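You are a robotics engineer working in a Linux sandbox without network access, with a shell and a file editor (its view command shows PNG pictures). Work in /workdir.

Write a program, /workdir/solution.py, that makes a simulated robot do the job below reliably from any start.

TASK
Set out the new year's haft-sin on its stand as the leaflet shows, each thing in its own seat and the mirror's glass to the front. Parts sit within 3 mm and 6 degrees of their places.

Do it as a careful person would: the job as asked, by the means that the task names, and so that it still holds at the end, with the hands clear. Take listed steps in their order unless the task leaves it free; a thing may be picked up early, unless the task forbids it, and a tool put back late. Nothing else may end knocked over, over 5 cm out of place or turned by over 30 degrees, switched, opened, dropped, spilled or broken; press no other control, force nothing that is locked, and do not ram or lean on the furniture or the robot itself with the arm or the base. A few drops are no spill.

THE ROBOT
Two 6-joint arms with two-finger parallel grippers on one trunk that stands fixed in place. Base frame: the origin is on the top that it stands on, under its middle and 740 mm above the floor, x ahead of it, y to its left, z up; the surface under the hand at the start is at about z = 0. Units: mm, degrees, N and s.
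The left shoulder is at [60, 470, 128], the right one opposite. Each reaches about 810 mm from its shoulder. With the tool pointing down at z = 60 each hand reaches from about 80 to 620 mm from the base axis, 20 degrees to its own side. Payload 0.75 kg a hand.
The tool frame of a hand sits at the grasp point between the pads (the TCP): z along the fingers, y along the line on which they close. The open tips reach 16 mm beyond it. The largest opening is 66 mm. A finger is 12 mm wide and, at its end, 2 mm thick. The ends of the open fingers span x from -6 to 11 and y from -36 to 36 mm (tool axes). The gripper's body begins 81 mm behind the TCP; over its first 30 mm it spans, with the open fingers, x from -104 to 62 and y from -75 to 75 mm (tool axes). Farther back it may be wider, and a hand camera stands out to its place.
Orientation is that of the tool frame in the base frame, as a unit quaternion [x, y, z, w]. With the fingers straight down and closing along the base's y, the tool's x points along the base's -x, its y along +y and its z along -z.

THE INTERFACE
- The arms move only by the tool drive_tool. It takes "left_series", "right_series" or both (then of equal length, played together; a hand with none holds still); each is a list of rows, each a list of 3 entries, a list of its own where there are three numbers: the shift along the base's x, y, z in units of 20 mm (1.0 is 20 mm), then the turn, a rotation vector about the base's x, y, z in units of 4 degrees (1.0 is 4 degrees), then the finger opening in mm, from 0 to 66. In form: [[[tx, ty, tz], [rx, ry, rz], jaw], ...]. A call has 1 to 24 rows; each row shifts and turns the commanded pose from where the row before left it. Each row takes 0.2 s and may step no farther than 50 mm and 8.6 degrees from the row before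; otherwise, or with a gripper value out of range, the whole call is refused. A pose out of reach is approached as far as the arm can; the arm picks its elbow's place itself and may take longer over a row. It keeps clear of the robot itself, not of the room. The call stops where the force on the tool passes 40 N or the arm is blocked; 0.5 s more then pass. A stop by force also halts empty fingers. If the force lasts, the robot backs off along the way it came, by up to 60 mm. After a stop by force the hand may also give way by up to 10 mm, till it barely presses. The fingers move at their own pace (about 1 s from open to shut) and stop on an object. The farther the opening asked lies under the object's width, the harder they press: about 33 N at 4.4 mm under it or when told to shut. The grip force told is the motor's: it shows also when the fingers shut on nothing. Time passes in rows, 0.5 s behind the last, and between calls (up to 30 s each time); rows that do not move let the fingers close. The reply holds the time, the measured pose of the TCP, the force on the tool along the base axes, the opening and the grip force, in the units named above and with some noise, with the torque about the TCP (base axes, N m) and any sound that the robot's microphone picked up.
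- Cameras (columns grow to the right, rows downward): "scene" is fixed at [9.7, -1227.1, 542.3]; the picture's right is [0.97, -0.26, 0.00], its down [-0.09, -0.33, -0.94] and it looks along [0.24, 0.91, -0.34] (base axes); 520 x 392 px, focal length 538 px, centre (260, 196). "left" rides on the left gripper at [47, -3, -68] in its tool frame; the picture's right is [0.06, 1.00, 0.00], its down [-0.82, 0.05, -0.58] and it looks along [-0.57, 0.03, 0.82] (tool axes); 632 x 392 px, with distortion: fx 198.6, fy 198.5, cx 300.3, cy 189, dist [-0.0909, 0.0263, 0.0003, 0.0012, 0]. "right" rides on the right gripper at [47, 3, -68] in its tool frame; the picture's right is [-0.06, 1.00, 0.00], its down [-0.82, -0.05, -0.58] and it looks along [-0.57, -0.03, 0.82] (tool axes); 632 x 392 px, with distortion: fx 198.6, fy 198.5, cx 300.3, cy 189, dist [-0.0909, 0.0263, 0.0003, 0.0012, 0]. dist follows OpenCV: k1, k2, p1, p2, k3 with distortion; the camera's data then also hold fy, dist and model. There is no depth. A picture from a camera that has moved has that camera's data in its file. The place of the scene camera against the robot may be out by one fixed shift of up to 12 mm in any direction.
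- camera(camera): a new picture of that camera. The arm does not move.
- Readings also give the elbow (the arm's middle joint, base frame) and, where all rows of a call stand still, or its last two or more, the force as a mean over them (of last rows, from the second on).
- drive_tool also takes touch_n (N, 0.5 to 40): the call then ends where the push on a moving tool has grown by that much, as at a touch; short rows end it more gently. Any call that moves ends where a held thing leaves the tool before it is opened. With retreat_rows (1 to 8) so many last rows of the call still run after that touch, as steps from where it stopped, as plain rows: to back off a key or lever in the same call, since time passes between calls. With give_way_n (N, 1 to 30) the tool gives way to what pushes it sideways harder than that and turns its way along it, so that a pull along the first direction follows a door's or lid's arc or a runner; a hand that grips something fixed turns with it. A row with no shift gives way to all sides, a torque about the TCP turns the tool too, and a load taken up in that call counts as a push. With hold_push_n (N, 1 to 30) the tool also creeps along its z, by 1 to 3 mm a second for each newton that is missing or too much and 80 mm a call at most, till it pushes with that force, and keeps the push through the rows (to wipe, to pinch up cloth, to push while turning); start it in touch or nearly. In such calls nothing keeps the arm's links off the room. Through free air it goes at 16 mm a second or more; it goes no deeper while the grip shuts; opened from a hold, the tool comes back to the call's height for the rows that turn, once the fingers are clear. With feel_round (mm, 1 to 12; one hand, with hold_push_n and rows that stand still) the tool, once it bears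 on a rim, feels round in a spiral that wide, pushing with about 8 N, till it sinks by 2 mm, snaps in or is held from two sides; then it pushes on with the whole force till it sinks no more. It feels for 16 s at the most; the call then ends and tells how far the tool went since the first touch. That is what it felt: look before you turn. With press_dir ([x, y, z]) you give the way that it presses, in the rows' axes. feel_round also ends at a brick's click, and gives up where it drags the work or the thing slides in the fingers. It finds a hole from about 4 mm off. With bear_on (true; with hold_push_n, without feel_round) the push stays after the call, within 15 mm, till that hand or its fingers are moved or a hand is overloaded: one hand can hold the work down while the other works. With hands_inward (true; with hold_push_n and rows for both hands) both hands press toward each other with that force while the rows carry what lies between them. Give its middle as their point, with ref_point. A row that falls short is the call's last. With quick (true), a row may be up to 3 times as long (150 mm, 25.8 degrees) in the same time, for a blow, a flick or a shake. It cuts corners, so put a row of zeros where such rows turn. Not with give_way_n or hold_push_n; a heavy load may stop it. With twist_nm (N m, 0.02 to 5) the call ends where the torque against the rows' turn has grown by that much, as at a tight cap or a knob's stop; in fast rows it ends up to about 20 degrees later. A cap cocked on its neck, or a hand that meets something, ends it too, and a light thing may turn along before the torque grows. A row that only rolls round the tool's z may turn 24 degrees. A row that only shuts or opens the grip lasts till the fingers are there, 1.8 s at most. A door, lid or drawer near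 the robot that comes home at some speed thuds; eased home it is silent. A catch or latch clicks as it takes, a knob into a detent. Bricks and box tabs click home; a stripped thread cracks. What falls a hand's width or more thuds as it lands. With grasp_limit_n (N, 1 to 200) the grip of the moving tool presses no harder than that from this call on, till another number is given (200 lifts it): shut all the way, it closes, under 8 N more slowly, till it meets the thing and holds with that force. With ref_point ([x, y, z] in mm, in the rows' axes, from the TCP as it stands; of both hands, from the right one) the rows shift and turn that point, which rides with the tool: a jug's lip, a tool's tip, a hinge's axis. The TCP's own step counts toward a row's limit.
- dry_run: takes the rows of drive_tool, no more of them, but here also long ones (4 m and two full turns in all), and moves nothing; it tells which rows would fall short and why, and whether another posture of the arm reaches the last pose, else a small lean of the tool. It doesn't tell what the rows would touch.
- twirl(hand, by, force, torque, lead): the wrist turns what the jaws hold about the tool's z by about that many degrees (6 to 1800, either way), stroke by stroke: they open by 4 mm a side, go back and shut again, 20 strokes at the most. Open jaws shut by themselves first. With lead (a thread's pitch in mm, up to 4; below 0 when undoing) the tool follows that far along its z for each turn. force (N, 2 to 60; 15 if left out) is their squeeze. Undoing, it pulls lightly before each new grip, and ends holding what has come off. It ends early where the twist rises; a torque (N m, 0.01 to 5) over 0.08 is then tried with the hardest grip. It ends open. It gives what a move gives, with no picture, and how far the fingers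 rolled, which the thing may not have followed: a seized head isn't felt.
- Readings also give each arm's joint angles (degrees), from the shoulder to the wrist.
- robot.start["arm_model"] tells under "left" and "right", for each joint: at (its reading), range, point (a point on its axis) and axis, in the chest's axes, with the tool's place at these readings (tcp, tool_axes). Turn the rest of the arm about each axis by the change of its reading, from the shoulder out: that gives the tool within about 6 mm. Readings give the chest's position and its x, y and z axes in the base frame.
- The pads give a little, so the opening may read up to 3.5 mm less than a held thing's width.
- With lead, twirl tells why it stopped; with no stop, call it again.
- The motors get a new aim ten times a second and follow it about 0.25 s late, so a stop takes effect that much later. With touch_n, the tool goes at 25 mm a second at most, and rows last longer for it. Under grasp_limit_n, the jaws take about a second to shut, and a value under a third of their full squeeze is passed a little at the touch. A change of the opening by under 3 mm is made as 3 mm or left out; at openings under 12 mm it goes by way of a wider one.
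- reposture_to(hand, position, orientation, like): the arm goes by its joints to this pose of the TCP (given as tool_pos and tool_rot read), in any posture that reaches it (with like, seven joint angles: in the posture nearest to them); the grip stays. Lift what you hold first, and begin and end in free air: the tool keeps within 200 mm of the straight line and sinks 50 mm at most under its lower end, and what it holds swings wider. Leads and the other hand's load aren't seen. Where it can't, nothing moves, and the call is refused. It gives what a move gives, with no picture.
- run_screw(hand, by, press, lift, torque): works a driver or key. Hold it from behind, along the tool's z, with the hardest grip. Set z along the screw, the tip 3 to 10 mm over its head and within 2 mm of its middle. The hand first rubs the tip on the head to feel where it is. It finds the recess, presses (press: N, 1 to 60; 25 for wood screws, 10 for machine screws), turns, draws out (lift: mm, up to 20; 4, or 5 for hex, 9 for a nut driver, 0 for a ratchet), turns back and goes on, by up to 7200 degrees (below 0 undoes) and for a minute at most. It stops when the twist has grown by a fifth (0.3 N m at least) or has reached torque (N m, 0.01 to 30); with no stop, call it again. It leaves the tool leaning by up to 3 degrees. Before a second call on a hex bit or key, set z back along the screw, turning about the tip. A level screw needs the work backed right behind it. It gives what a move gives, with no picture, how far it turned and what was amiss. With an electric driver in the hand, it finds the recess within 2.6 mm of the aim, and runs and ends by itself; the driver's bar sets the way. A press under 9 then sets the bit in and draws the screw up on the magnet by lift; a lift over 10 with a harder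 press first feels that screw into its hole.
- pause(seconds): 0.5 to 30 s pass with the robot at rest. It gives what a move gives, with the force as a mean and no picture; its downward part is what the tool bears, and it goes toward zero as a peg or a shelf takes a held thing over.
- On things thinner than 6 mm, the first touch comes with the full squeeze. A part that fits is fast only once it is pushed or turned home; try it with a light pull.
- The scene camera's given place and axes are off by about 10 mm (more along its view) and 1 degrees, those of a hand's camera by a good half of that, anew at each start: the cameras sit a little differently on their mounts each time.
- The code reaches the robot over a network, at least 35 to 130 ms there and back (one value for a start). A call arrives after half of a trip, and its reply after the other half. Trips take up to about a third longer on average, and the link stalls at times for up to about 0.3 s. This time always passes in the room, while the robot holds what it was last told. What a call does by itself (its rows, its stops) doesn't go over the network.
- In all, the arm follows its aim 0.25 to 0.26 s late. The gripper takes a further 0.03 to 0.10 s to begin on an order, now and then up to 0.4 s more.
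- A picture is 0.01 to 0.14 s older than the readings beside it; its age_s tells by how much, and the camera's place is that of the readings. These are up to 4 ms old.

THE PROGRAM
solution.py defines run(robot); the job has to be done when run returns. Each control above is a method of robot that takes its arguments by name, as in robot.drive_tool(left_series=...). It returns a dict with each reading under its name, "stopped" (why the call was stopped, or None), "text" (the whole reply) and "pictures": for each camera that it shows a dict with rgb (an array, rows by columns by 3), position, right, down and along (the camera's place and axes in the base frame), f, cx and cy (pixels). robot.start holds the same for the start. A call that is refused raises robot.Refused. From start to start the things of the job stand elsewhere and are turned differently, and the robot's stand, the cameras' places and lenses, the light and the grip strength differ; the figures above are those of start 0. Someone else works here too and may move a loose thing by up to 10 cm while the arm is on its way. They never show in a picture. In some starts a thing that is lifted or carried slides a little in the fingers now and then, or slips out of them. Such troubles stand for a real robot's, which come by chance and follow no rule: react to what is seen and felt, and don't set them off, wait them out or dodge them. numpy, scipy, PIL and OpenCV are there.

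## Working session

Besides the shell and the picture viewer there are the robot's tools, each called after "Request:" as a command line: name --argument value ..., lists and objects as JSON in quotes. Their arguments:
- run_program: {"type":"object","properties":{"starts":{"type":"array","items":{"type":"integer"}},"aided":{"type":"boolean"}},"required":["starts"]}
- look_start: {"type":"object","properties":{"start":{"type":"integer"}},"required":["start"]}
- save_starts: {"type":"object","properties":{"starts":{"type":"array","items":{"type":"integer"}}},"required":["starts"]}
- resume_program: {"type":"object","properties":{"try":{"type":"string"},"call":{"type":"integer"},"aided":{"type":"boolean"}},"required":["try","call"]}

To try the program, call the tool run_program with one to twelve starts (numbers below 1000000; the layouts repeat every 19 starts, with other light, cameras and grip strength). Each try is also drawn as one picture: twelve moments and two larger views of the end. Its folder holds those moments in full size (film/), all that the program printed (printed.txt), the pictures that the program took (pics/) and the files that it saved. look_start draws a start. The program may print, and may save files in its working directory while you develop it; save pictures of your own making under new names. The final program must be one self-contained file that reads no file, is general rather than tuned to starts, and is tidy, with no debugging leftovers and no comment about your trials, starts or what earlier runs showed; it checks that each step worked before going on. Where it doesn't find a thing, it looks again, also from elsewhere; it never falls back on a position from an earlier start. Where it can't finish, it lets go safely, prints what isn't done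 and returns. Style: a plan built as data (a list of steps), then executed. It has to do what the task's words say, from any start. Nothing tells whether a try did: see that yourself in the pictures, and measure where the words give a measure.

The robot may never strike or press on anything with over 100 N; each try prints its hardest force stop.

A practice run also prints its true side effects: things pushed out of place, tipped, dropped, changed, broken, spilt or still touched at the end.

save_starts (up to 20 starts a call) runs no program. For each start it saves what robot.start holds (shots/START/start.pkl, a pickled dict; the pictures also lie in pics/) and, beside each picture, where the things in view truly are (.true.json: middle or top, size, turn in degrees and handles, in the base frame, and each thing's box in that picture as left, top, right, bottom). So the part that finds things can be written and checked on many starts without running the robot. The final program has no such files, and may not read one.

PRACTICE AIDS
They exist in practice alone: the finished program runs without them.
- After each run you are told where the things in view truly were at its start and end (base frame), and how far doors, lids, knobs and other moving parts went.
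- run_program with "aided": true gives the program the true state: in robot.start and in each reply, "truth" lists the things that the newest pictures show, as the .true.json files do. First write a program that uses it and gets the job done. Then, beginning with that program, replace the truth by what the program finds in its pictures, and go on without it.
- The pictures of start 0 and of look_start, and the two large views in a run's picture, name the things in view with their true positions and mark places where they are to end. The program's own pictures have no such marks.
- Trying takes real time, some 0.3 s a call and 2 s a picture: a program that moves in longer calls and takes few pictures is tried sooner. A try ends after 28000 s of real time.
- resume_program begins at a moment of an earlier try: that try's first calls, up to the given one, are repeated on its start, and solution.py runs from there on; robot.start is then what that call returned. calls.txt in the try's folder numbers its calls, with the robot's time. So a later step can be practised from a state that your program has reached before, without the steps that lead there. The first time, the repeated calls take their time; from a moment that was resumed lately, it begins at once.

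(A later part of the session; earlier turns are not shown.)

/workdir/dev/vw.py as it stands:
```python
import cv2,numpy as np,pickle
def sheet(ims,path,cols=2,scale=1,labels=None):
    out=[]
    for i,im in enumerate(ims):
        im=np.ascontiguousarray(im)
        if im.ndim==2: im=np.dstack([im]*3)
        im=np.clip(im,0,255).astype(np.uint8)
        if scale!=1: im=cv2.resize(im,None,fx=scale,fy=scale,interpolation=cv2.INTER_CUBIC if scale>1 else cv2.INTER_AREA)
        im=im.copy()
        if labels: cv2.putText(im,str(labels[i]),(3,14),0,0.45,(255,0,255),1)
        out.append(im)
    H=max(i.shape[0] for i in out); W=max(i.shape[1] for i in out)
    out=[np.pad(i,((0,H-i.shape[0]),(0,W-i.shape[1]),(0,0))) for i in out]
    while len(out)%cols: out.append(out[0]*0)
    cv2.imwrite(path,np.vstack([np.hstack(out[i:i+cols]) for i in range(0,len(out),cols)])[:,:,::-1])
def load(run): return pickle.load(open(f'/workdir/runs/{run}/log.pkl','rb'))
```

View /workdir/v/end.png

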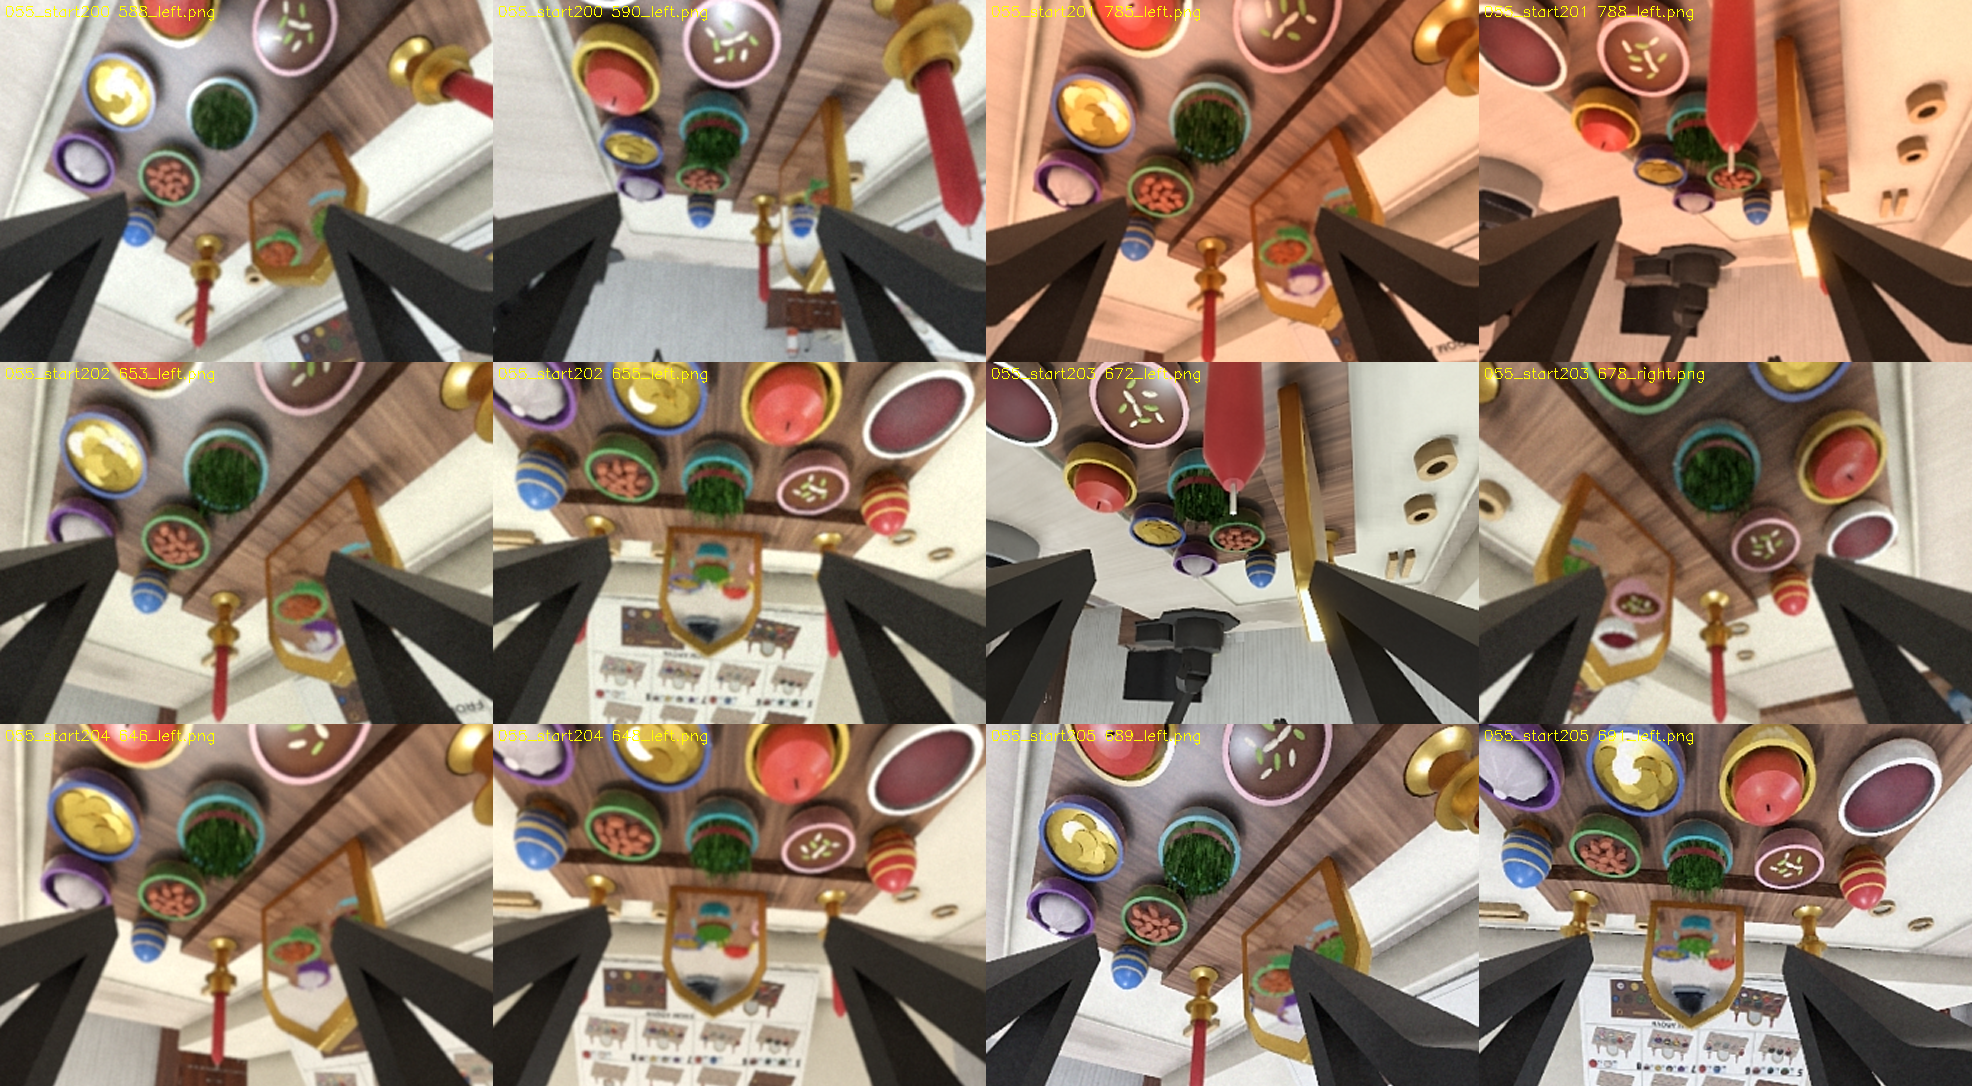

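Request:
run_program --starts '[206,207,208,209,210,211]'

```text
start 206: the program ran to its end; ended at 1432 s after 827 calls; force stops 0; side effects: none; picture: runs/056_start206/film.png
truly, at the start (base frame, mm): white sumac bowl middle [279.0, -308.0, 27.0], turned 174.0 degrees; small yellow bowl middle [343.0, 253.0, 23.0], turned -23.0 degrees; blue coin bowl middle [361.0, 366.0, 25.0], turned 83.0 degrees; small purple bowl middle [155.0, -58.0, 17.0], turned 46.0 degrees; pink pudding bowl middle [367.0, -414.0, 17.0], turned -54.0 degrees; teal sprout bowl middle [148.0, 89.0, 31.0], turned -163.0 degrees; small red apple middle [80.0, 208.0, 20.0], turned 62.0 degrees; garlic bulb middle [327.0, -214.0, 26.0], turned -113.0 degrees; red wooden egg middle [504.0, 233.0, 30.0], turned 136.0 degrees; blue wooden egg middle [256.0, 242.0, 30.0], turned 97.0 degrees; arched mirror middle [505.0, -275.0, 81.0], turned -90.0 degrees; brass candlestick middle [524.0, 130.0, 40.0], turned 52.0 degrees; red candle middle [510.0, -65.0, 49.0], turned -90.0 degrees; brass candlestick middle [529.0, 68.0, 40.0], turned -49.0 degrees; red candle middle [510.0, -135.0, 49.0], turned -90.0 degrees; haft-sin stand middle [336.0, 10.0, 24.0], turned -90.0 degrees
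truly, at the end (base frame, mm): white sumac bowl middle [287.0, -246.0, 27.0], turned -163.0 degrees; small yellow bowl middle [262.0, 48.0, 32.0], turned -47.0 degrees; blue coin bowl middle [262.0, -27.0, 34.0], turned 151.0 degrees; small purple bowl middle [261.0, -103.0, 32.0], turned -7.0 degrees; pink pudding bowl middle [333.0, 87.0, 32.0], turned -54.0 degrees; teal sprout bowl middle [331.0, 10.0, 46.0], turned 167.0 degrees; green oleaster bowl middle [332.0, -66.0, 36.0], turned 158.0 degrees; small red apple middle [263.0, 48.0, 46.0], turned 84.0 degrees; garlic bulb middle [262.0, -103.0, 47.0], turned -84.0 degrees; red wooden egg middle [336.0, 152.0, 53.0], turned 124.0 degrees; blue wooden egg middle [336.0, -132.0, 53.0], turned 47.0 degrees; arched mirror middle [412.0, 10.0, 102.0], turned -90.0 degrees; brass candlestick middle [413.0, 132.0, 67.0], turned 49.0 degrees; red candle middle [413.0, 131.0, 127.0], turned -98.0 degrees; brass candlestick middle [412.0, -113.0, 67.0], turned -109.0 degrees; brass weight of 500 g middle [250.0, 800.0, 39.0], turned 90.0 degrees
right candlestick: the left hand has no room for the candlestick
sumac bowl: right arm: the sumac bowl has slipped out
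sumac bowl: it isn't to be seen
sumac bowl: it isn't to be seen
sumac bowl: it isn't to be seen
Not done: sumac bowl

start 207: the program ran to its end; ended at 1114 s after 632 calls; force stops 0; side effects: none; picture: runs/056_start207/film.png
truly, at the start (base frame, mm): white sumac bowl middle [115.0, -130.0, 21.0], turned 64.0 degrees; small yellow bowl middle [122.0, 318.0, 17.0], turned -11.0 degrees; blue coin bowl middle [345.0, 269.0, 25.0], turned 113.0 degrees; small purple bowl middle [265.0, -310.0, 23.0], turned -90.0 degrees; pink pudding bowl middle [397.0, -303.0, 23.0], turned -175.0 degrees; teal sprout bowl middle [265.0, 235.0, 37.0], turned -90.0 degrees; green oleaster bowl middle [390.0, -223.0, 27.0], turned 158.0 degrees; small red apple middle [330.0, 465.0, 20.0], turned -58.0 degrees; garlic bulb middle [231.0, -441.0, 20.0], turned -161.0 degrees; red wooden egg middle [470.0, 325.0, 33.0], turned -90.0 degrees; blue wooden egg middle [500.0, 108.0, 30.0], turned -87.0 degrees; arched mirror middle [505.0, -275.0, 81.0], turned -90.0 degrees; brass candlestick middle [531.0, 328.0, 40.0], turned -76.0 degrees; red candle middle [510.0, -65.0, 49.0], turned -90.0 degrees; brass candlestick middle [532.0, 17.0, 40.0], turned -141.0 degrees; red candle middle [510.0, -135.0, 49.0], turned -90.0 degrees
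truly, at the end (base frame, mm): white sumac bowl middle [262.0, 125.0, 36.0], turned 114.0 degrees; small yellow bowl middle [262.0, 49.0, 32.0], turned 1.0 degrees; blue coin bowl middle [263.0, -29.0, 34.0], turned 127.0 degrees; small purple bowl middle [261.0, -104.0, 32.0], turned -111.0 degrees; pink pudding bowl middle [332.0, 87.0, 32.0], turned -119.0 degrees; teal sprout bowl middle [332.0, 9.0, 46.0], turned -129.0 degrees; green oleaster bowl middle [331.0, -65.0, 36.0], turned -93.0 degrees; small red apple middle [262.0, 48.0, 46.0], turned -117.0 degrees; garlic bulb middle [261.0, -105.0, 47.0], turned -109.0 degrees; red wooden egg middle [336.0, 152.0, 53.0], turned -133.0 degrees; blue wooden egg middle [336.0, -132.0, 53.0], turned -151.0 degrees; arched mirror middle [412.0, 10.0, 102.0], turned -90.0 degrees; brass candlestick middle [412.0, -112.0, 67.0], turned -147.0 degrees; red candle middle [412.0, 132.0, 127.0], turned -59.0 degrees; brass candlestick middle [412.0, 132.0, 67.0], turned -122.0 degrees; red candle middle [412.0, -112.0, 127.0], turned -79.0 degrees
pudding bowl: the pudding bowl isn't where it was
The haft-sin is set out.

start 208: the program ran to its end; ended at 1043 s after 596 calls; force stops 0; side effects: none; picture: runs/056_start208/film.png
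truly, at the start (base frame, mm): white sumac bowl middle [56.0, -176.0, 21.0], turned 61.0 degrees; small yellow bowl middle [168.0, 223.0, 17.0], turned 77.0 degrees; blue coin bowl middle [368.0, 239.0, 25.0], turned 104.0 degrees; small purple bowl middle [429.0, -327.0, 23.0], turned 146.0 degrees; pink pudding bowl middle [330.0, -212.0, 23.0], turned 156.0 degrees; teal sprout bowl middle [430.0, 445.0, 31.0], turned -39.0 degrees; green oleaster bowl middle [158.0, -217.0, 21.0], turned -86.0 degrees; small red apple middle [251.0, 260.0, 26.0], turned -117.0 degrees; garlic bulb middle [435.0, -212.0, 26.0], turned -90.0 degrees; red wooden egg middle [470.0, 325.0, 33.0], turned -90.0 degrees; blue wooden egg middle [490.0, 100.0, 30.0], turned -90.0 degrees; arched mirror middle [505.0, -275.0, 81.0], turned -90.0 degrees; brass candlestick middle [526.0, 179.0, 40.0], turned -40.0 degrees; red candle middle [510.0, -65.0, 49.0], turned -90.0 degrees; brass candlestick middle [483.0, 19.0, 40.0], turned 151.0 degrees; red candle middle [510.0, -135.0, 49.0], turned -90.0 degrees
truly, at the end (base frame, mm): white sumac bowl middle [262.0, 125.0, 36.0], turned -26.0 degrees; small yellow bowl middle [261.0, 49.0, 32.0], turned 43.0 degrees; blue coin bowl middle [261.0, -27.0, 34.0], turned 128.0 degrees; small purple bowl middle [262.0, -104.0, 32.0], turned 114.0 degrees; pink pudding bowl middle [331.0, 87.0, 32.0], turned 145.0 degrees; teal sprout bowl middle [333.0, 11.0, 46.0], turned -45.0 degrees; green oleaster bowl middle [333.0, -66.0, 36.0], turned 0.0 degrees; small red apple middle [260.0, 48.0, 46.0], turned 85.0 degrees; garlic bulb middle [263.0, -105.0, 47.0], turned -72.0 degrees; red wooden egg middle [336.0, 152.0, 53.0], turned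 -133.0 degrees; blue wooden egg middle [336.0, -132.0, 53.0], turned -162.0 degrees; arched mirror middle [412.0, 10.0, 102.0], turned -91.0 degrees; brass candlestick middle [413.0, 132.0, 67.0], turned -42.0 degrees; red candle middle [413.0, 132.0, 127.0], turned -110.0 degrees; brass candlestick middle [413.0, -111.0, 67.0], turned 156.0 degrees; red candle middle [413.0, -111.0, 127.0], turned -78.0 degrees
apple: the apple isn't where it was
The haft-sin is set out.

start 209: the program ran to its end; ended at 1231 s after 660 calls; force stops 0; side effects: none; picture: runs/056_start209/film.png
truly, at the start (base frame, mm): white sumac bowl middle [481.0, -409.0, 21.0], turned 33.0 degrees; small yellow bowl middle [271.0, 346.0, 23.0], turned -84.0 degrees; blue coin bowl middle [383.0, 367.0, 25.0], turned -141.0 degrees; small purple bowl middle [228.0, -321.0, 23.0], turned 35.0 degrees; pink pudding bowl middle [438.0, -294.0, 23.0], turned 80.0 degrees; teal sprout bowl middle [75.0, 125.0, 31.0], turned -129.0 degrees; green oleaster bowl middle [78.0, -95.0, 21.0], turned 132.0 degrees; small red apple middle [350.0, 235.0, 26.0], turned -90.0 degrees; garlic bulb middle [340.0, -201.0, 26.0], turned 34.0 degrees; red wooden egg middle [470.0, 325.0, 33.0], turned -90.0 degrees; blue wooden egg middle [440.0, 245.0, 33.0], turned -90.0 degrees; arched mirror middle [505.0, -275.0, 81.0], turned -90.0 degrees; brass candlestick middle [260.0, 270.0, 40.0], turned 117.0 degrees; red candle middle [510.0, -65.0, 49.0], turned -90.0 degrees; brass candlestick middle [493.0, 271.0, 40.0], turned -91.0 degrees; red candle middle [510.0, -135.0, 49.0], turned -90.0 degrees
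truly, at the end (base frame, mm): white sumac bowl middle [263.0, 125.0, 36.0], turned 46.0 degrees; small yellow bowl middle [262.0, 48.0, 32.0], turned -92.0 degrees; blue coin bowl middle [262.0, -29.0, 34.0], turned -165.0 degrees; small purple bowl middle [262.0, -104.0, 32.0], turned -38.0 degrees; pink pudding bowl middle [332.0, 86.0, 32.0], turned 87.0 degrees; teal sprout bowl middle [333.0, 10.0, 46.0], turned -50.0 degrees; green oleaster bowl middle [332.0, -65.0, 36.0], turned -173.0 degrees; small red apple middle [261.0, 49.0, 46.0], turned -60.0 degrees; garlic bulb middle [260.0, -103.0, 47.0], turned 13.0 degrees; red wooden egg middle [336.0, 152.0, 53.0], turned -131.0 degrees; blue wooden egg middle [336.0, -132.0, 53.0], turned -160.0 degrees; arched mirror middle [412.0, 10.0, 102.0], turned -90.0 degrees; brass candlestick middle [413.0, -111.0, 67.0], turned -139.0 degrees; red candle middle [411.0, 132.0, 127.0], turned -102.0 degrees; brass candlestick middle [411.0, 132.0, 67.0], turned -121.0 degrees; red candle middle [412.0, -111.0, 127.0], turned -80.0 degrees
right candlestick: the candlestick isn't where it was
right candlestick: right arm: the candlestick has slipped out
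mirror: right arm: the mirror has slipped out
sprout bowl: left arm: the sprout bowl has slipped out
The haft-sin is set out.

start 210: the program ran to its end; ended at 1001 s after 546 calls; force stops 0; side effects: none; picture: runs/056_start210/film.png
truly, at the start (base frame, mm): white sumac bowl middle [137.0, -113.0, 21.0], turned -33.0 degrees; small yellow bowl middle [134.0, 339.0, 17.0], turned -120.0 degrees; blue coin bowl middle [399.0, 420.0, 25.0], turned -115.0 degrees; small purple bowl middle [143.0, -294.0, 17.0], turned 154.0 degrees; pink pudding bowl middle [422.0, -248.0, 23.0], turned -175.0 degrees; teal sprout bowl middle [243.0, 340.0, 37.0], turned 58.0 degrees; green oleaster bowl middle [280.0, -127.0, 27.0], turned 137.0 degrees; small red apple middle [508.0, 410.0, 26.0], turned 113.0 degrees; garlic bulb middle [435.0, -112.0, 26.0], turned -90.0 degrees; red wooden egg middle [351.0, 548.0, 24.0], turned 155.0 degrees; blue wooden egg middle [513.0, 268.0, 30.0], turned 124.0 degrees; arched mirror middle [505.0, -175.0, 81.0], turned -90.0 degrees; brass candlestick middle [510.0, 348.0, 40.0], turned 8.0 degrees; red candle middle [510.0, 35.0, 49.0], turned -90.0 degrees; brass candlestick middle [180.0, 55.0, 34.0], turned 173.0 degrees; red candle middle [510.0, -35.0, 49.0], turned -90.0 degrees
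truly, at the end (base frame, mm): white sumac bowl middle [261.0, 225.0, 36.0], turned 4.0 degrees; small yellow bowl middle [261.0, 148.0, 32.0], turned -118.0 degrees; blue coin bowl middle [262.0, 71.0, 34.0], turned 114.0 degrees; small purple bowl middle [261.0, -4.0, 32.0], turned 123.0 degrees; pink pudding bowl middle [332.0, 187.0, 32.0], turned -162.0 degrees; teal sprout bowl middle [331.0, 110.0, 46.0], turned -55.0 degrees; green oleaster bowl middle [332.0, 33.0, 36.0], turned 134.0 degrees; small red apple middle [263.0, 148.0, 46.0], turned 98.0 degrees; garlic bulb middle [262.0, -3.0, 47.0], turned -61.0 degrees; red wooden egg middle [336.0, 252.0, 53.0], turned 77.0 degrees; blue wooden egg middle [336.0, -32.0, 53.0], turned 148.0 degrees; arched mirror middle [412.0, 111.0, 102.0], turned -90.0 degrees; brass candlestick middle [411.0, 233.0, 67.0], turned 39.0 degrees; red candle middle [411.0, 233.0, 127.0], turned -80.0 degrees; brass candlestick middle [412.0, -12.0, 67.0], turned 144.0 degrees; red candle middle [413.0, -12.0, 127.0], turned -100.0 degrees
pudding bowl: right arm: the pudding bowl has slipped out
The haft-sin is set out.

start 211: the program ran to its end; ended at 1029 s after 575 calls; force stops 0; side effects: none; picture: runs/056_start211/film.png
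truly, at the start (base frame, mm): white sumac bowl middle [146.0, -101.0, 21.0], turned -30.0 degrees; small yellow bowl middle [340.0, 451.0, 17.0], turned 28.0 degrees; blue coin bowl middle [520.0, 318.0, 25.0], turned -43.0 degrees; small purple bowl middle [336.0, -323.0, 23.0], turned -128.0 degrees; pink pudding bowl middle [346.0, -220.0, 23.0], turned -46.0 degrees; teal sprout bowl middle [228.0, 351.0, 37.0], turned 120.0 degrees; green oleaster bowl middle [187.0, -326.0, 23.0], turned -11.0 degrees; small red apple middle [320.0, 308.0, 26.0], turned -6.0 degrees; garlic bulb middle [437.0, -278.0, 26.0], turned 113.0 degrees; red wooden egg middle [483.0, 459.0, 24.0], turned 30.0 degrees; blue wooden egg middle [486.0, 5.0, 30.0], turned 2.0 degrees; arched mirror middle [505.0, -275.0, 81.0], turned -90.0 degrees; brass candlestick middle [410.0, 342.0, 40.0], turned -8.0 degrees; red candle middle [510.0, -65.0, 49.0], turned -90.0 degrees; brass candlestick middle [489.0, 222.0, 40.0], turned 33.0 degrees; red candle middle [510.0, -135.0, 49.0], turned -90.0 degrees
truly, at the end (base frame, mm): white sumac bowl middle [261.0, 124.0, 36.0], turned 12.0 degrees; small yellow bowl middle [261.0, 49.0, 32.0], turned -32.0 degrees; blue coin bowl middle [261.0, -27.0, 34.0], turned -55.0 degrees; small purple bowl middle [262.0, -105.0, 32.0], turned -155.0 degrees; pink pudding bowl middle [333.0, 87.0, 32.0], turned -77.0 degrees; teal sprout bowl middle [333.0, 10.0, 46.0], turned 149.0 degrees; green oleaster bowl middle [331.0, -67.0, 36.0], turned 128.0 degrees; small red apple middle [261.0, 50.0, 46.0], turned -32.0 degrees; garlic bulb middle [263.0, -104.0, 47.0], turned 151.0 degrees; red wooden egg middle [336.0, 152.0, 53.0], turned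 -28.0 degrees; blue wooden egg middle [336.0, -132.0, 53.0], turned -64.0 degrees; arched mirror middle [412.0, 10.0, 102.0], turned -90.0 degrees; brass candlestick middle [412.0, -111.0, 67.0], turned -110.0 degrees; red candle middle [412.0, 132.0, 127.0], turned -62.0 degrees; brass candlestick middle [412.0, 132.0, 67.0], turned 30.0 degrees; red candle middle [412.0, -111.0, 127.0], turned -82.0 degrees
The haft-sin is set out.
```

```bash
cd /workdir; cmp solution.py old/final_055.py && echo same; grep -n -v -E "drive_tool$|camera$" runs/056_start206/calls.txt | tail -20; ls runs/056_start206/pics/*.png | wc -l; ls runs/056_start206/pics/*.png | sed 's#.*/##' | tail -110 | tr '\n' ' '; sed -n '480,560p' runs/056_start206/calls.txt | tr '\n' ';'
```

```text
same
1:1 1.6 s pause
3:3 3.1 s pause
5:5 5.2 s reposture_to
6:6 6.8 s reposture_to
497:497 856.6 s reposture_to
305
622_right.png 624_right.png 626_right.png 628_right.png 630_right.png 632_right.png 634_right.png 636_right.png 638_right.png 641_right.png 643_right.png 647_right.png 649_right.png 651_right.png 655_right.png 661_right.png 665_left.png 668_left.png 672_left.png 674_left.png 679_left.png 681_left.png 687_left.png 690_left.png 692_left.png 697_right.png 699_right.png 701_right.png 703_right.png 706_left.png 708_left.png 710_left.png 712_left.png 714_left.png 716_left.png 719_left.png 721_left.png 723_left.png 726_right.png 728_right.png 730_right.png 732_right.png 734_right.png 736_right.png 738_right.png 740_right.png 742_right.png 745_left.png 747_left.png 749_left.png 751_left.png 753_left.png 755_left.png 757_left.png 760_left.png 762_left.png 764_right.png 766_right.png 768_right.png 770_right.png 772_right.png 774_right.png 776_right.png 778_right.png 780_right.png 783_left.png 785_left.png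 790_right.png 792_right.png 797_left.png 799_left.png 801_left.png 803_left.png 805_left.png 807_left.png 809_left.png 811_left.png 813_left.png 816_right.png 818_right.png 820_right.png 822_right.png 824_right.png 826_right.png 828_right.png 830_right.png 832_right.png 835_left.png 837_left.png 840_left.png 842_left.png 844_left.png 846_left.png 848_left.png 850_left.png 852_left.png 854_right.png 856_right.png 858_right.png 860_right.png 862_right.png 864_right.png 866_right.png 868_right.png 870_right.png 873_left.png 875_left.png 880_right.png 883_right.png 885_right.png 480 822.2 s drive_tool;481 823.6 s drive_tool;482 825.7 s drive_tool;483 825.8 s camera;484 831.5 s drive_tool;485 833.2 s drive_tool;486 837.6 s drive_tool;487 837.6 s camera;488 839.3 s drive_tool;489 839.4 s camera;490 841.2 s drive_tool;491 843.1 s drive_tool;492 845.7 s drive_tool;493 845.7 s camera;494 851.9 s drive_tool;495 853.5 s drive_tool;496 855.8 s drive_tool;497 856.6 s reposture_to;498 859.4 s drive_tool;499 859.4 s camera;500 862.8 s drive_tool;501 862.8 s camera;502 866.7 s drive_tool;503 866.7 s camera;504 872.1 s drive_tool;505 877.6 s drive_tool;506 878.9 s drive_tool;507 879.0 s camera;508 882.4 s drive_tool;509 882.4 s camera;510 887.9 s drive_tool;511 888.0 s camera;512 893.5 s drive_tool;513 897.0 s drive_tool;514 897.1 s camera;515 900.1 s drive_tool;516 900.1 s camera;517 902.9 s drive_tool;518 903.0 s camera;519 906.0 s drive_tool;520 906.0 s camera;521 908.6 s drive_tool;522 908.6 s camera;523 911.2 s drive_tool;524 911.2 s camera;525 914.6 s drive_tool;526 914.7 s camera;527 917.9 s drive_tool;528 917.9 s camera;529 920.7 s drive_tool;530 920.8 s camera;531 923.6 s drive_tool;532 925.7 s drive_tool;533 925.8 s camera;534 928.8 s drive_tool;535 928.8 s camera;536 931.6 s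 drive_tool;537 931.6 s camera;538 934.6 s drive_tool;539 934.7 s camera;540 937.3 s drive_tool;541 937.3 s camera;542 939.9 s drive_tool;543 940.0 s camera;544 943.3 s drive_tool;545 943.4 s camera;546 946.6 s drive_tool;547 946.6 s camera;548 949.4 s drive_tool;549 949.4 s camera;550 953.3 s drive_tool;551 955.5 s drive_tool;552 955.5 s camera;553 958.5 s drive_tool;554 958.6 s camera;555 961.4 s drive_tool;556 961.4 s camera;557 964.4 s drive_tool;558 964.4 s camera;559 967.0 s drive_tool;560 967.1 s camera;
```

View /workdir/runs/056_start206/film.png

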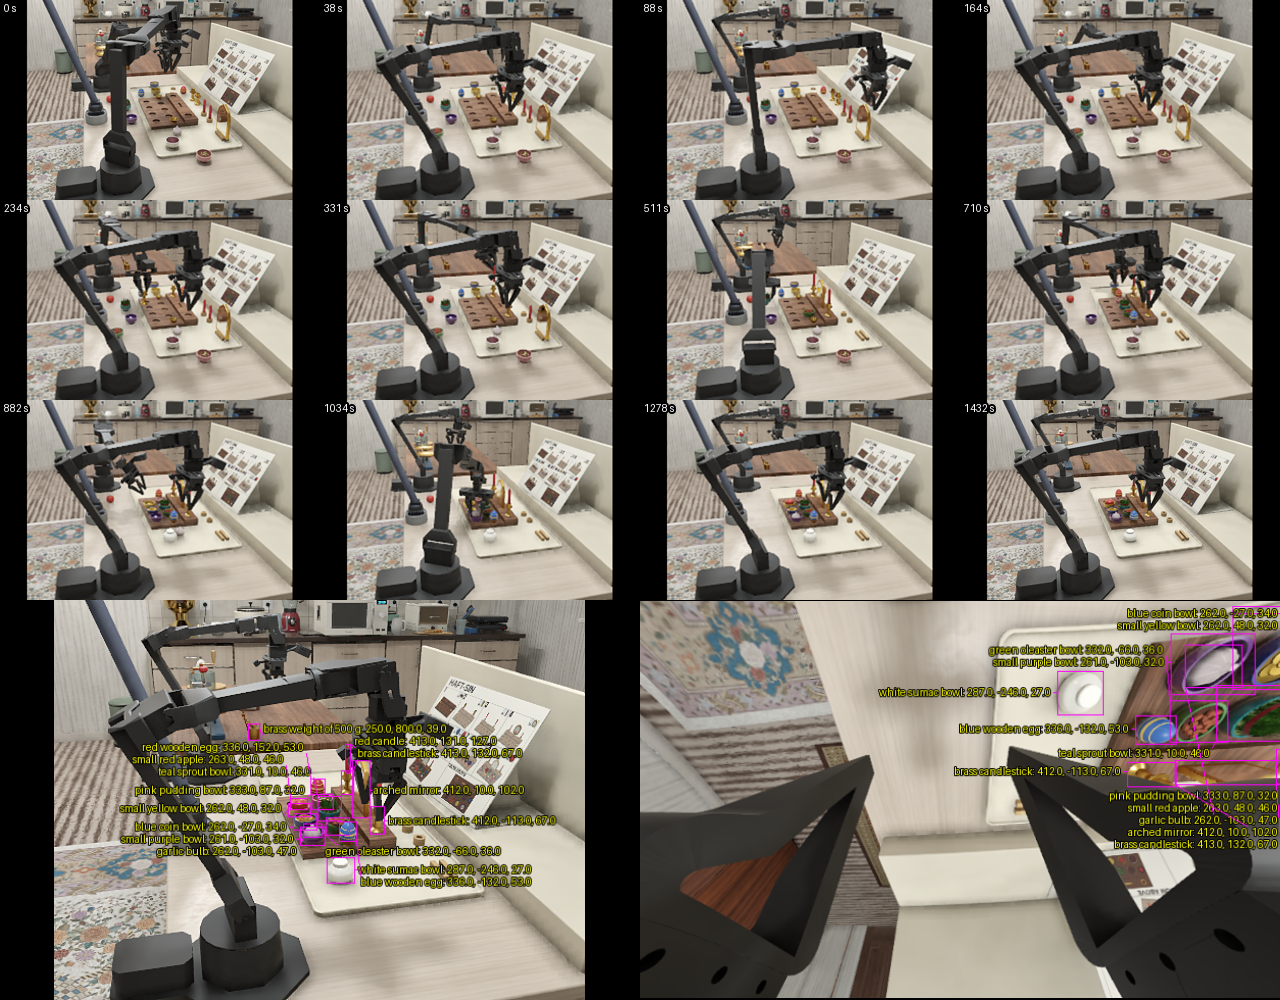

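```bash
cd /workdir; cat dev/resume.py; ls dev; cat dev/lib.py; ls runs/056_start206/pics/*.png | sed 's#.*/##' | awk -F_ '$1>505 && $1<600' | tr '\n' ' '; cat runs/056_start206/pics/622_right.json
```

```text
def resumed(robot,run,call):
    """the job as it stood at a picture of an earlier try"""
    f=open(f'/workdir/runs/{run}/state.pkl','rb')
    while True:
        k,S=pickle.load(f)
        if k==call: break
    f=open(f'/workdir/runs/{run}/log.pkl','rb'); start=pickle.load(f); L=[pickle.load(f) for _ in range(call)]
    J=Job.__new__(Job); J.arms=[]; Rec.job=J
    J.stand=S['stand']; J.surveyed=True; J.holders=S['holders']; J.lost=[]; J.vanished=[]; J.shunned=[]
    J.things=[Thing(next(k for k in KINDS if k.name==n),p) for n,p in S['things']]; J.done={k:J.things[i] for k,i in S['done'].items()}
    for t,h in zip(J.things,S['homes']): t.home=h
    for side,d in zip(('left','right'),S['arms']):
        a=Arm.__new__(Arm); a.robot,a.side=robot,side; m=start['arm_model'][side]
        a.linkage=Linkage(np.add(start['chest position'],m['point'][1]),np.sign(m['axis'][0][2])); a.sag=np.zeros(6); a.jaw=OPEN; a.clamped=0; a.load=None; first=True
        for n,kw,o in L:
            if n=='pause' and first: a.read(o); q0=a.joints
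            if n=='camera' and kw['camera']==side and first: a.mount=inverse(a.linkage.forward(q0))@camera_pose(o['pictures'][side]); first=False
            if n=='reposture_to' and kw['hand']==side: a.command=frame(kw['position'],Rotation.from_quat(kw['orientation']).as_matrix())
            if n=='drive_tool' and side+'_series' in kw:
                for t,r,a.jaw in kw[side+'_series']: a.command=nudged(a.command,np.r_[np.array(t)*20,np.array(r)*4])
                if o['stopped']: a.read(o); a.command=a.linkage.forward(a.joints)
        a.__dict__.update(d); a.load=None if d['load'] is None else J.things[d['load']]; J.arms.append(a)
    return J
__pycache__
ba.py
brief.sh
build.py
calib_off.py
cam.py
chk.py
cmdq.py
colst.py
cq.py
drv.py
ed.py
endpics.py
ends.py
fake.py
fake_top.py
fing.py
fing2.py
fing3.py
fr.py
jfit.py
kfit.py
kin.py
ledge.py
lib.py
mem.py
mnt.py
moved.py
noise.py
osc2.py
plan_off.py
plot.py
prof.py
pv.py
rec.py
rect.py
replay.py
resume.py
side.py
sq.sh
standfit.py
steps.py
t1.py
t2.py
t3.py
t_a65.py
t_a65b.py
t_a65c.py
t_a65d.py
t_ap.py
t_ap2.py
t_ap3.py
t_ap4.py
t_ap5.py
t_bright.py
t_down.py
t_drift.py
t_foul.py
t_fruit.py
t_gar.py
t_hunt.py
t_load.py
t_m.py
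t_over.py
t_rel.py
t_shares.py
t_side.py
t_side2.py
t_spr.py
t_spr2.py
t_tilt.py
t_tilt2.py
t_tray.py
t_w.py
t_y.py
trk.py
vw.py
x_bowl.py
x_dry.py
x_egg.py
x_fine.py
x_fruit.py
x_neck.py
x_osc.py
x_peek.py
x_regrip.py
x_side.py
x_slip.py
x_survey.py
x_top.py
x_try.py
import glob,pickle,warnings,numpy as np
for f in sorted(glob.glob('/workdir/src/[a-z]_*.py')): exec(compile(open(f).read(),f,'exec'),globals())
from vw import sheet,load
from replay import Player,End
def note(*a):
    if LOUD[0]: print(*[("%.2f"%x if isinstance(x,(float,np.floating)) else x) for x in a])
LOUD=[True]
np.set_printoptions(precision=2,suppress=True,linewidth=200)
def mkview(l):
    v=View(l['pic'],None,l['o'][l['side']+'_opening']); p,R,tp,tR=l['cam']; v.pose=frame(p,R); v.tool=frame(tp,tR); return v
def show(view,items=(),box=None,sc=2,gam=1,free=None):
    im=(255*np.clip(view.tones@inverse(TONES)*.8,0,1)**gam).astype(np.uint8)
    x0,y0,x1,y1=(0,0,*view.size) if box is None else [int(a) for a in box]
    im=cv2.warpAffine(im,np.array([[sc,0,-x0*sc],[0,sc,-y0*sc]],float),(int((x1-x0)*sc),int((y1-y0)*sc)),flags=cv2.INTER_CUBIC)
    for k,(shape,pose) in enumerate(items):
        P,n,pc=view.outline(shape,pose,view.inside if free is None else free)
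        for u in view.project(carry(pose,P)) if len(P) else []:
            a=np.rint((u-[x0,y0])*sc).astype(int)
            if 0<=a[0]<im.shape[1] and 0<=a[1]<im.shape[0]: im[a[1]:a[1]+(2 if sc>1.5 else 1),a[0]:a[0]+(2 if sc>1.5 else 1)]=(0,255,0) if pc[0].colour not in('green','teal') else (255,0,255)
    return im
def around(view,P,half_mm):
    c=view.project(np.array(P,float)); h=half_mm*198/max(20,carry(inverse(view.pose),np.array(P,float))[2]); return [c[0]-h,c[1]-h,c[0]+h,c[1]+h],h
def shapefit(make,par,obs,spread,iters=(4,3,3,2,2,2),fixed=(),psig=3.):
    """obs: dicts with looks, pose; make(par,ob)->shape.  Refines par and the poses together."""
    par=dict(par); keys=[k for k in par if k not in fixed]; p0=dict(par)
    for ob in obs: ob.setdefault('anchor',ob['pose'].copy())
    def dist(view,shape,pose,idx,pts):
        flat=[p for s in shape for p in [s]+s.decals]; H={id(p):px for p,px,_ in view.hulls(shape,pose)}; out=np.zeros(len(pts))
        for i in np.unique(idx):
            px=H.get(id(flat[i]))
            if px is None: continue
            s=np.roll(px,-1,0)-px; L=length(s,axis=1); g=L>1e-6; n=s[g,::-1]*[1,-1]/L[g,None]
            out[idx==i]=(pts[idx==i]@n.T-(px[g]*n).sum(1)).max(1)
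        return out
    for reach in iters:
        Hs=np.eye(len(keys))/psig**2; bs=np.array([(p0[k]-par[k]) for k in keys])/psig**2; errs=[]
        for ob in obs:
            sh=make(par,ob); flat=[p for s in sh for p in [s]+s.decals]; M=[]
            for view,free in ob['looks']:
                P,n,pc=view.outline(sh,ob['pose'],free)
                if not len(P): continue
                px=view.project(carry(ob['pose'],P)); d,st=view.edges(px,n,np.array([p.dark for p in pc]),reach)
                M.append((view,np.array([flat.index(p) for p in pc]),px+n*d[:,None],np.minimum(st/.12,1)))
            ob['sol']=None
            if not M: continue
            f=lambda s,T:np.concatenate([dist(v,s,T,i,p) for v,i,p,w in M])
            e=f(sh,ob['pose']); W=np.concatenate([m[3] for m in M])/(1+(e/(.3*reach))**2)**2; errs.append(e); ob['share']=(abs(e)<.9).mean()
            J=np.stack([(f(sh,nudged(ob['pose'],d*.05))-e)/.05 for d in np.eye(6)],1)
            Jg=np.stack([(f(make({**par,k:par[k]+.05},ob),ob['pose'])-e)/.05 for k in keys],1)
            Pr=np.diag(1/np.square(ob.get('spread',spread))); Ai=inverse(J.T@(J*W[:,None])+Pr); B=J.T@(Jg*W[:,None]); b=-J.T@(W*e)+Pr@offset(ob['anchor'],ob['pose'])
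            Hs+=Jg.T@(Jg*W[:,None])-B.T@Ai@B; bs+=-Jg.T@(W*e)-B.T@Ai@b; ob['sol']=(Ai,B,b)
        dg=np.linalg.solve(Hs,bs)
        for k,x in zip(keys,dg): par[k]+=x
        for ob in obs:
            if ob['sol']: Ai,B,b=ob['sol']; ob['pose']=nudged(ob['pose'],Ai@(b-B@dg))
    e=np.concatenate(errs); sd=np.sqrt(np.diag(inverse(Hs)))
    print('share %.2f med %.2f'%((abs(e)<.9).mean(),np.median(abs(e))),' '.join('%s=%.2f(%.1f)'%(k,par[k],s) for k,s in zip(keys,sd)))
    return par
def readlog(run):
    f=open(f'/workdir/runs/{run}/log.pkl','rb'); start=pickle.load(f); L=[]
    while True:
        try: L.append(pickle.load(f))
        except (EOFError,pickle.UnpicklingError): return start,L
def q6(o,side): return np.array(o[side+'_joint angles'])[[0,1,3,4,5,6]]
def tool_read(o,side): return frame(o[side+'_tool_pos'],Rotation.from_quat(o[side+'_tool_rot']).as_matrix())
import re,copy
class Past:
    """views of a recorded run, located with the calibration that it found"""
    def __init__(s,run):
        s.P=P=Player(run); s.arms={k:Arm(P,k) for k in ('left','right')}; s.txt=t=open(P.dir+'/dbg.txt').read()
        m=list(re.finditer(r'calibrated \[([^\]]*)\][^\n]*\n *\[\[([^\]]*)\]\s*\[([^\]]*)\]',t))[-1]; n=lambda x:np.array(x.split(),float)
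        s.stand=level_pose(*n(m[1])); s.arms['left'].flaws=n(m[2]); s.arms['right'].flaws=n(m[3]); s.states={}
        try:
            f=open(P.dir+'/state.pkl','rb')
            while True: k,v=pickle.load(f); s.states[k]=v
        except (EOFError,FileNotFoundError,pickle.UnpicklingError): pass
    def calls(s,pat): return [int(l.split('/')[0]) for l in s.txt.splitlines() if re.search(pat,l)]
    def view(s,call):
        k=call-1; n,kw,o=s.P.L[k]; assert n=='camera',n; side=kw['camera']; arm=s.arms[side]; p=o['pictures'][side]; p=dict(p,rgb=cv2.imread(p['file'])[:,:,::-1].copy())
        j=k
        while side+'_opening' not in s.P.L[j][2]: j-=1
        v=arm.locate(View(p,arm.linkage.solve(camera_pose(p)@inverse(arm.mount)),s.P.L[j][2][side+'_opening'])); v.arm=arm; v.truth=o.get('truth'); return v
    def close(s,call):
        v=s.view(call); v.pose,v.tool=v.arm.eye(),np.eye(4); return v
def nums(l,k): return np.array(re.findall(r'\[([^\]]*)\]',l)[k].split(),float)
def crop(v,items,P,half,size=300,**k):
    box,h=around(v,P,half); return show(v,items,box,size/2/h,**k)
def dump(a): pass
def truth(*a): return ''
class Rec: last={'left_finger_force':0,'right_finger_force':0}
def job_at(A,call):
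    S=A.states[call]; J=Job.__new__(Job); J.arms=list(A.arms.values()); J.stand=S['stand']; J.surveyed=True; J.holders=S.get('holders',[]); J.lost=[]; J.vanished=[]; J.shunned=[]
    J.things=[Thing(next(k for k in KINDS if k.name==n),p) for n,p in S['things']]; J.done={k:J.things[i] for k,i in S['done'].items()}
    for a,d in zip(J.arms,S['arms']): a.__dict__.update(d); a.load=None if d['load'] is None else J.things[d['load']]
    return J
510_left.png 513_left.png 515_left.png 519_left.png 522_left.png 524_left.png 527_left.png 531_left.png 536_right.png 538_right.png 542_right.png 548_right.png 550_right.png 552_right.png 556_left.png 559_left.png 561_left.png 564_left.png 566_left.png 568_left.png 570_left.png 572_left.png 574_left.png 576_left.png 578_left.png 580_left.png 583_right.png 585_right.png 588_right.png 590_right.png 592_right.png 594_right.png 596_right.png 598_right.png {"position": [251.7, -367.5, 329.6], "right": [0.059, 0.9983, 0.0036], "down": [0.8692, -0.0531, 0.4916], "along": [0.4909, -0.026, -0.8708], "f": 198.6, "cx": 300.3, "cy": 189.0, "fy": 198.5, "dist": [-0.0909, 0.0263, 0.0003, 0.0012, 0], "model": "radial", "age_s": 0.034}
```

```bash
cd /workdir; python - <<'EOF'
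import cv2,numpy as np
ims=[]
for n in ['538_right','542_right','548_right','550_right','552_right','556_left']:
    im=cv2.imread(f'runs/056_start206/pics/{n}.png'); cv2.putText(im,n,(4,16),0,0.5,(0,255,255),1); ims.append(im)
cv2.imwrite('v/a.png',np.vstack([np.hstack(ims[:3]),np.hstack(ims[3:])]))
EOF
cat dev/x_bowl.py; cat dev/x_top.py | head -40; cat dev/fake_top.py | head -60
```

```text
def run(robot):
    J=resumed(robot,'040_start1019',704)
    J.things.append(Thing(APPLE,frame((263.8,52.7,29)),frame((263.8,52.7,29)))); J.lost.append(J.things[-1]); J.recover()
    J.perform(STEPS['apple'])
    J.finish()
_perform=Job.perform
def topple(J,step,rng):
    th=J.thing_for(step); k=th.kind; note('STEP','drop',step.name)
    grip,price=grips(k,J.whereabouts(th)); take=np.array([J.stances_at(a,th,Seat(settled(th)),grip)[1]+price for a in J.arms]); side,n=np.unravel_index(take.argmin(),take.shape); arm=J.arms[side]
    J.pick(arm,th,grip[n])
    for _ in range(200):
        h=rng.uniform(0,360); T=nudged(arm.tool,np.r_[rng.uniform(-25,25,2),rng.uniform(-10,5) if k is not CANDLE else rng.uniform(-10,0),turn(Z,h)@X*rng.uniform(45,65)],PINCH)
        if k is CANDLE: T=shifted(T,(-0,rng.choice([-45,45]),0))
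        if strain(arm,T[None])[0]<12 and clearance(*body_balls(arm,arm.joints_for(T)[None],OPEN),J.obstacles(arm))[0]>8:
            try: J.travel(arm,T); break
            except NoWay: pass
    else: note('TROUBLE','no drop pose')
    arm.set_jaw(min(k.width+20,OPEN)); arm.load=None; J.lost.append(th); robot=arm.robot; robot.pause(seconds=2); robot.camera(camera='scene'); note('  dropped',truth(k,th.pose))
    arm.glide(shifted(arm.tool,Z*40))
def perform(J,step,direct=True):
    if not hasattr(J,'rng'):
        J.seed=int(abs(J.arms[0].robot.start['left_tool_pos'][0])*10); J.rng=np.random.default_rng(J.seed); J.dropped=set()
    if direct and step.kind.round and step.name not in J.dropped and J.rng.random()<.5:
        try: topple(J,step,J.rng)
        except Trouble as e: note('TROUBLE','drop',e)
        with suppress(Trouble): J.recover()
    J.dropped.add(step.name)
    _perform(J,step,direct)
Job.perform=perform
"""fake_top.py PATTERN seed0 seed1: planner on toppled things"""
from fake import *
import fake
def case(seed,pat):
    rng=np.random.default_rng(seed); n=int(rng.integers(19)); R=Fake(n); J=Job(R); J.things,J.stand=layout(n); J.surveyed=True
    J.holders=[slab(t.pose,*HOLDERS[t.kind]) for t in J.things if t.kind in HOLDERS]
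    for arm in J.arms: arm.joints=arm.joints_for(J.aside(arm))
    steps=[s for s in PLAN if re.search(pat,s.name) and s.kind.round and s.kind not in J.missing()]
    if not steps: return
    step=steps[rng.integers(len(steps))]
    for s in PLAN[:PLAN.index(step)]:
        t=J.thing_for(s) or (J.things.append(Thing(s.kind,np.eye(4))) or J.things[-1]); t.pose=J.seat(s).pose; J.done[s.name]=t
    for t in J.things:
        if t not in J.done.values() and t.kind.stands and J.behind_stand(Step('',t.kind,0,0)):
            st=J.stops(t)
            if st: t.pose=st[0].pose
    th=J.thing_for(step); th.home=th.pose; k=th.kind; rests=[r for r in k.rests() if 30<angle_between(r[:3,2],Z)<125]
    for _ in range(200):
        p=th.home[:3,3]*[1,1,0]+np.r_[rng.uniform(-70,70,2),0]; y0=J.stand[1,3]; p[2]=6*(p[0]>205 and abs(p[1]-y0)<380)
        th.pose=shifted(rests[rng.integers(len(rests))],p); b=load_balls(k)
        if p[0]<545 and clearance(carry(th.pose,b[:,:3])[None],0,J.clutter(th)[1:])[0]>1: break
    ax=th.pose[:3,2]; desc='%d L%d %s (%.0f,%.0f) tilt %.0f head %.0f'%(seed,n,step.name,*th.middle[:2],angle_between(ax,Z),np.degrees(np.arctan2(ax[1],ax[0])))
    log.clear(); t0=time.time(); J.perform(step); out=[]
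    for l in log:
        if l[0]=='choose': out.append('%s%.0f/%.0f%s>'%(l[2][0],l[3],l[7],'' if l[5] else 'r' if l[9][2]>.99 else 'b'))
        if l[0]=='TROUBLE': out.append(' !!%s '%str(l[1]).replace('the ','')[:22])
        if l[0]=='  route' and l[2]<-2: out.append(' sp%.0f'%l[2])
        if VERB: print(*[("%.2f"%x if isinstance(x,(float,np.floating)) else x) for x in l])
    print('ok  ' if step.name in J.done else 'FAIL',desc,'%.0fs |'%(time.time()-t0),''.join(out)[:150],flush=True)
VERB=len(sys.argv)<4
for seed in range(int(sys.argv[2]),int(sys.argv[-1])+VERB): case(seed,sys.argv[1])
```

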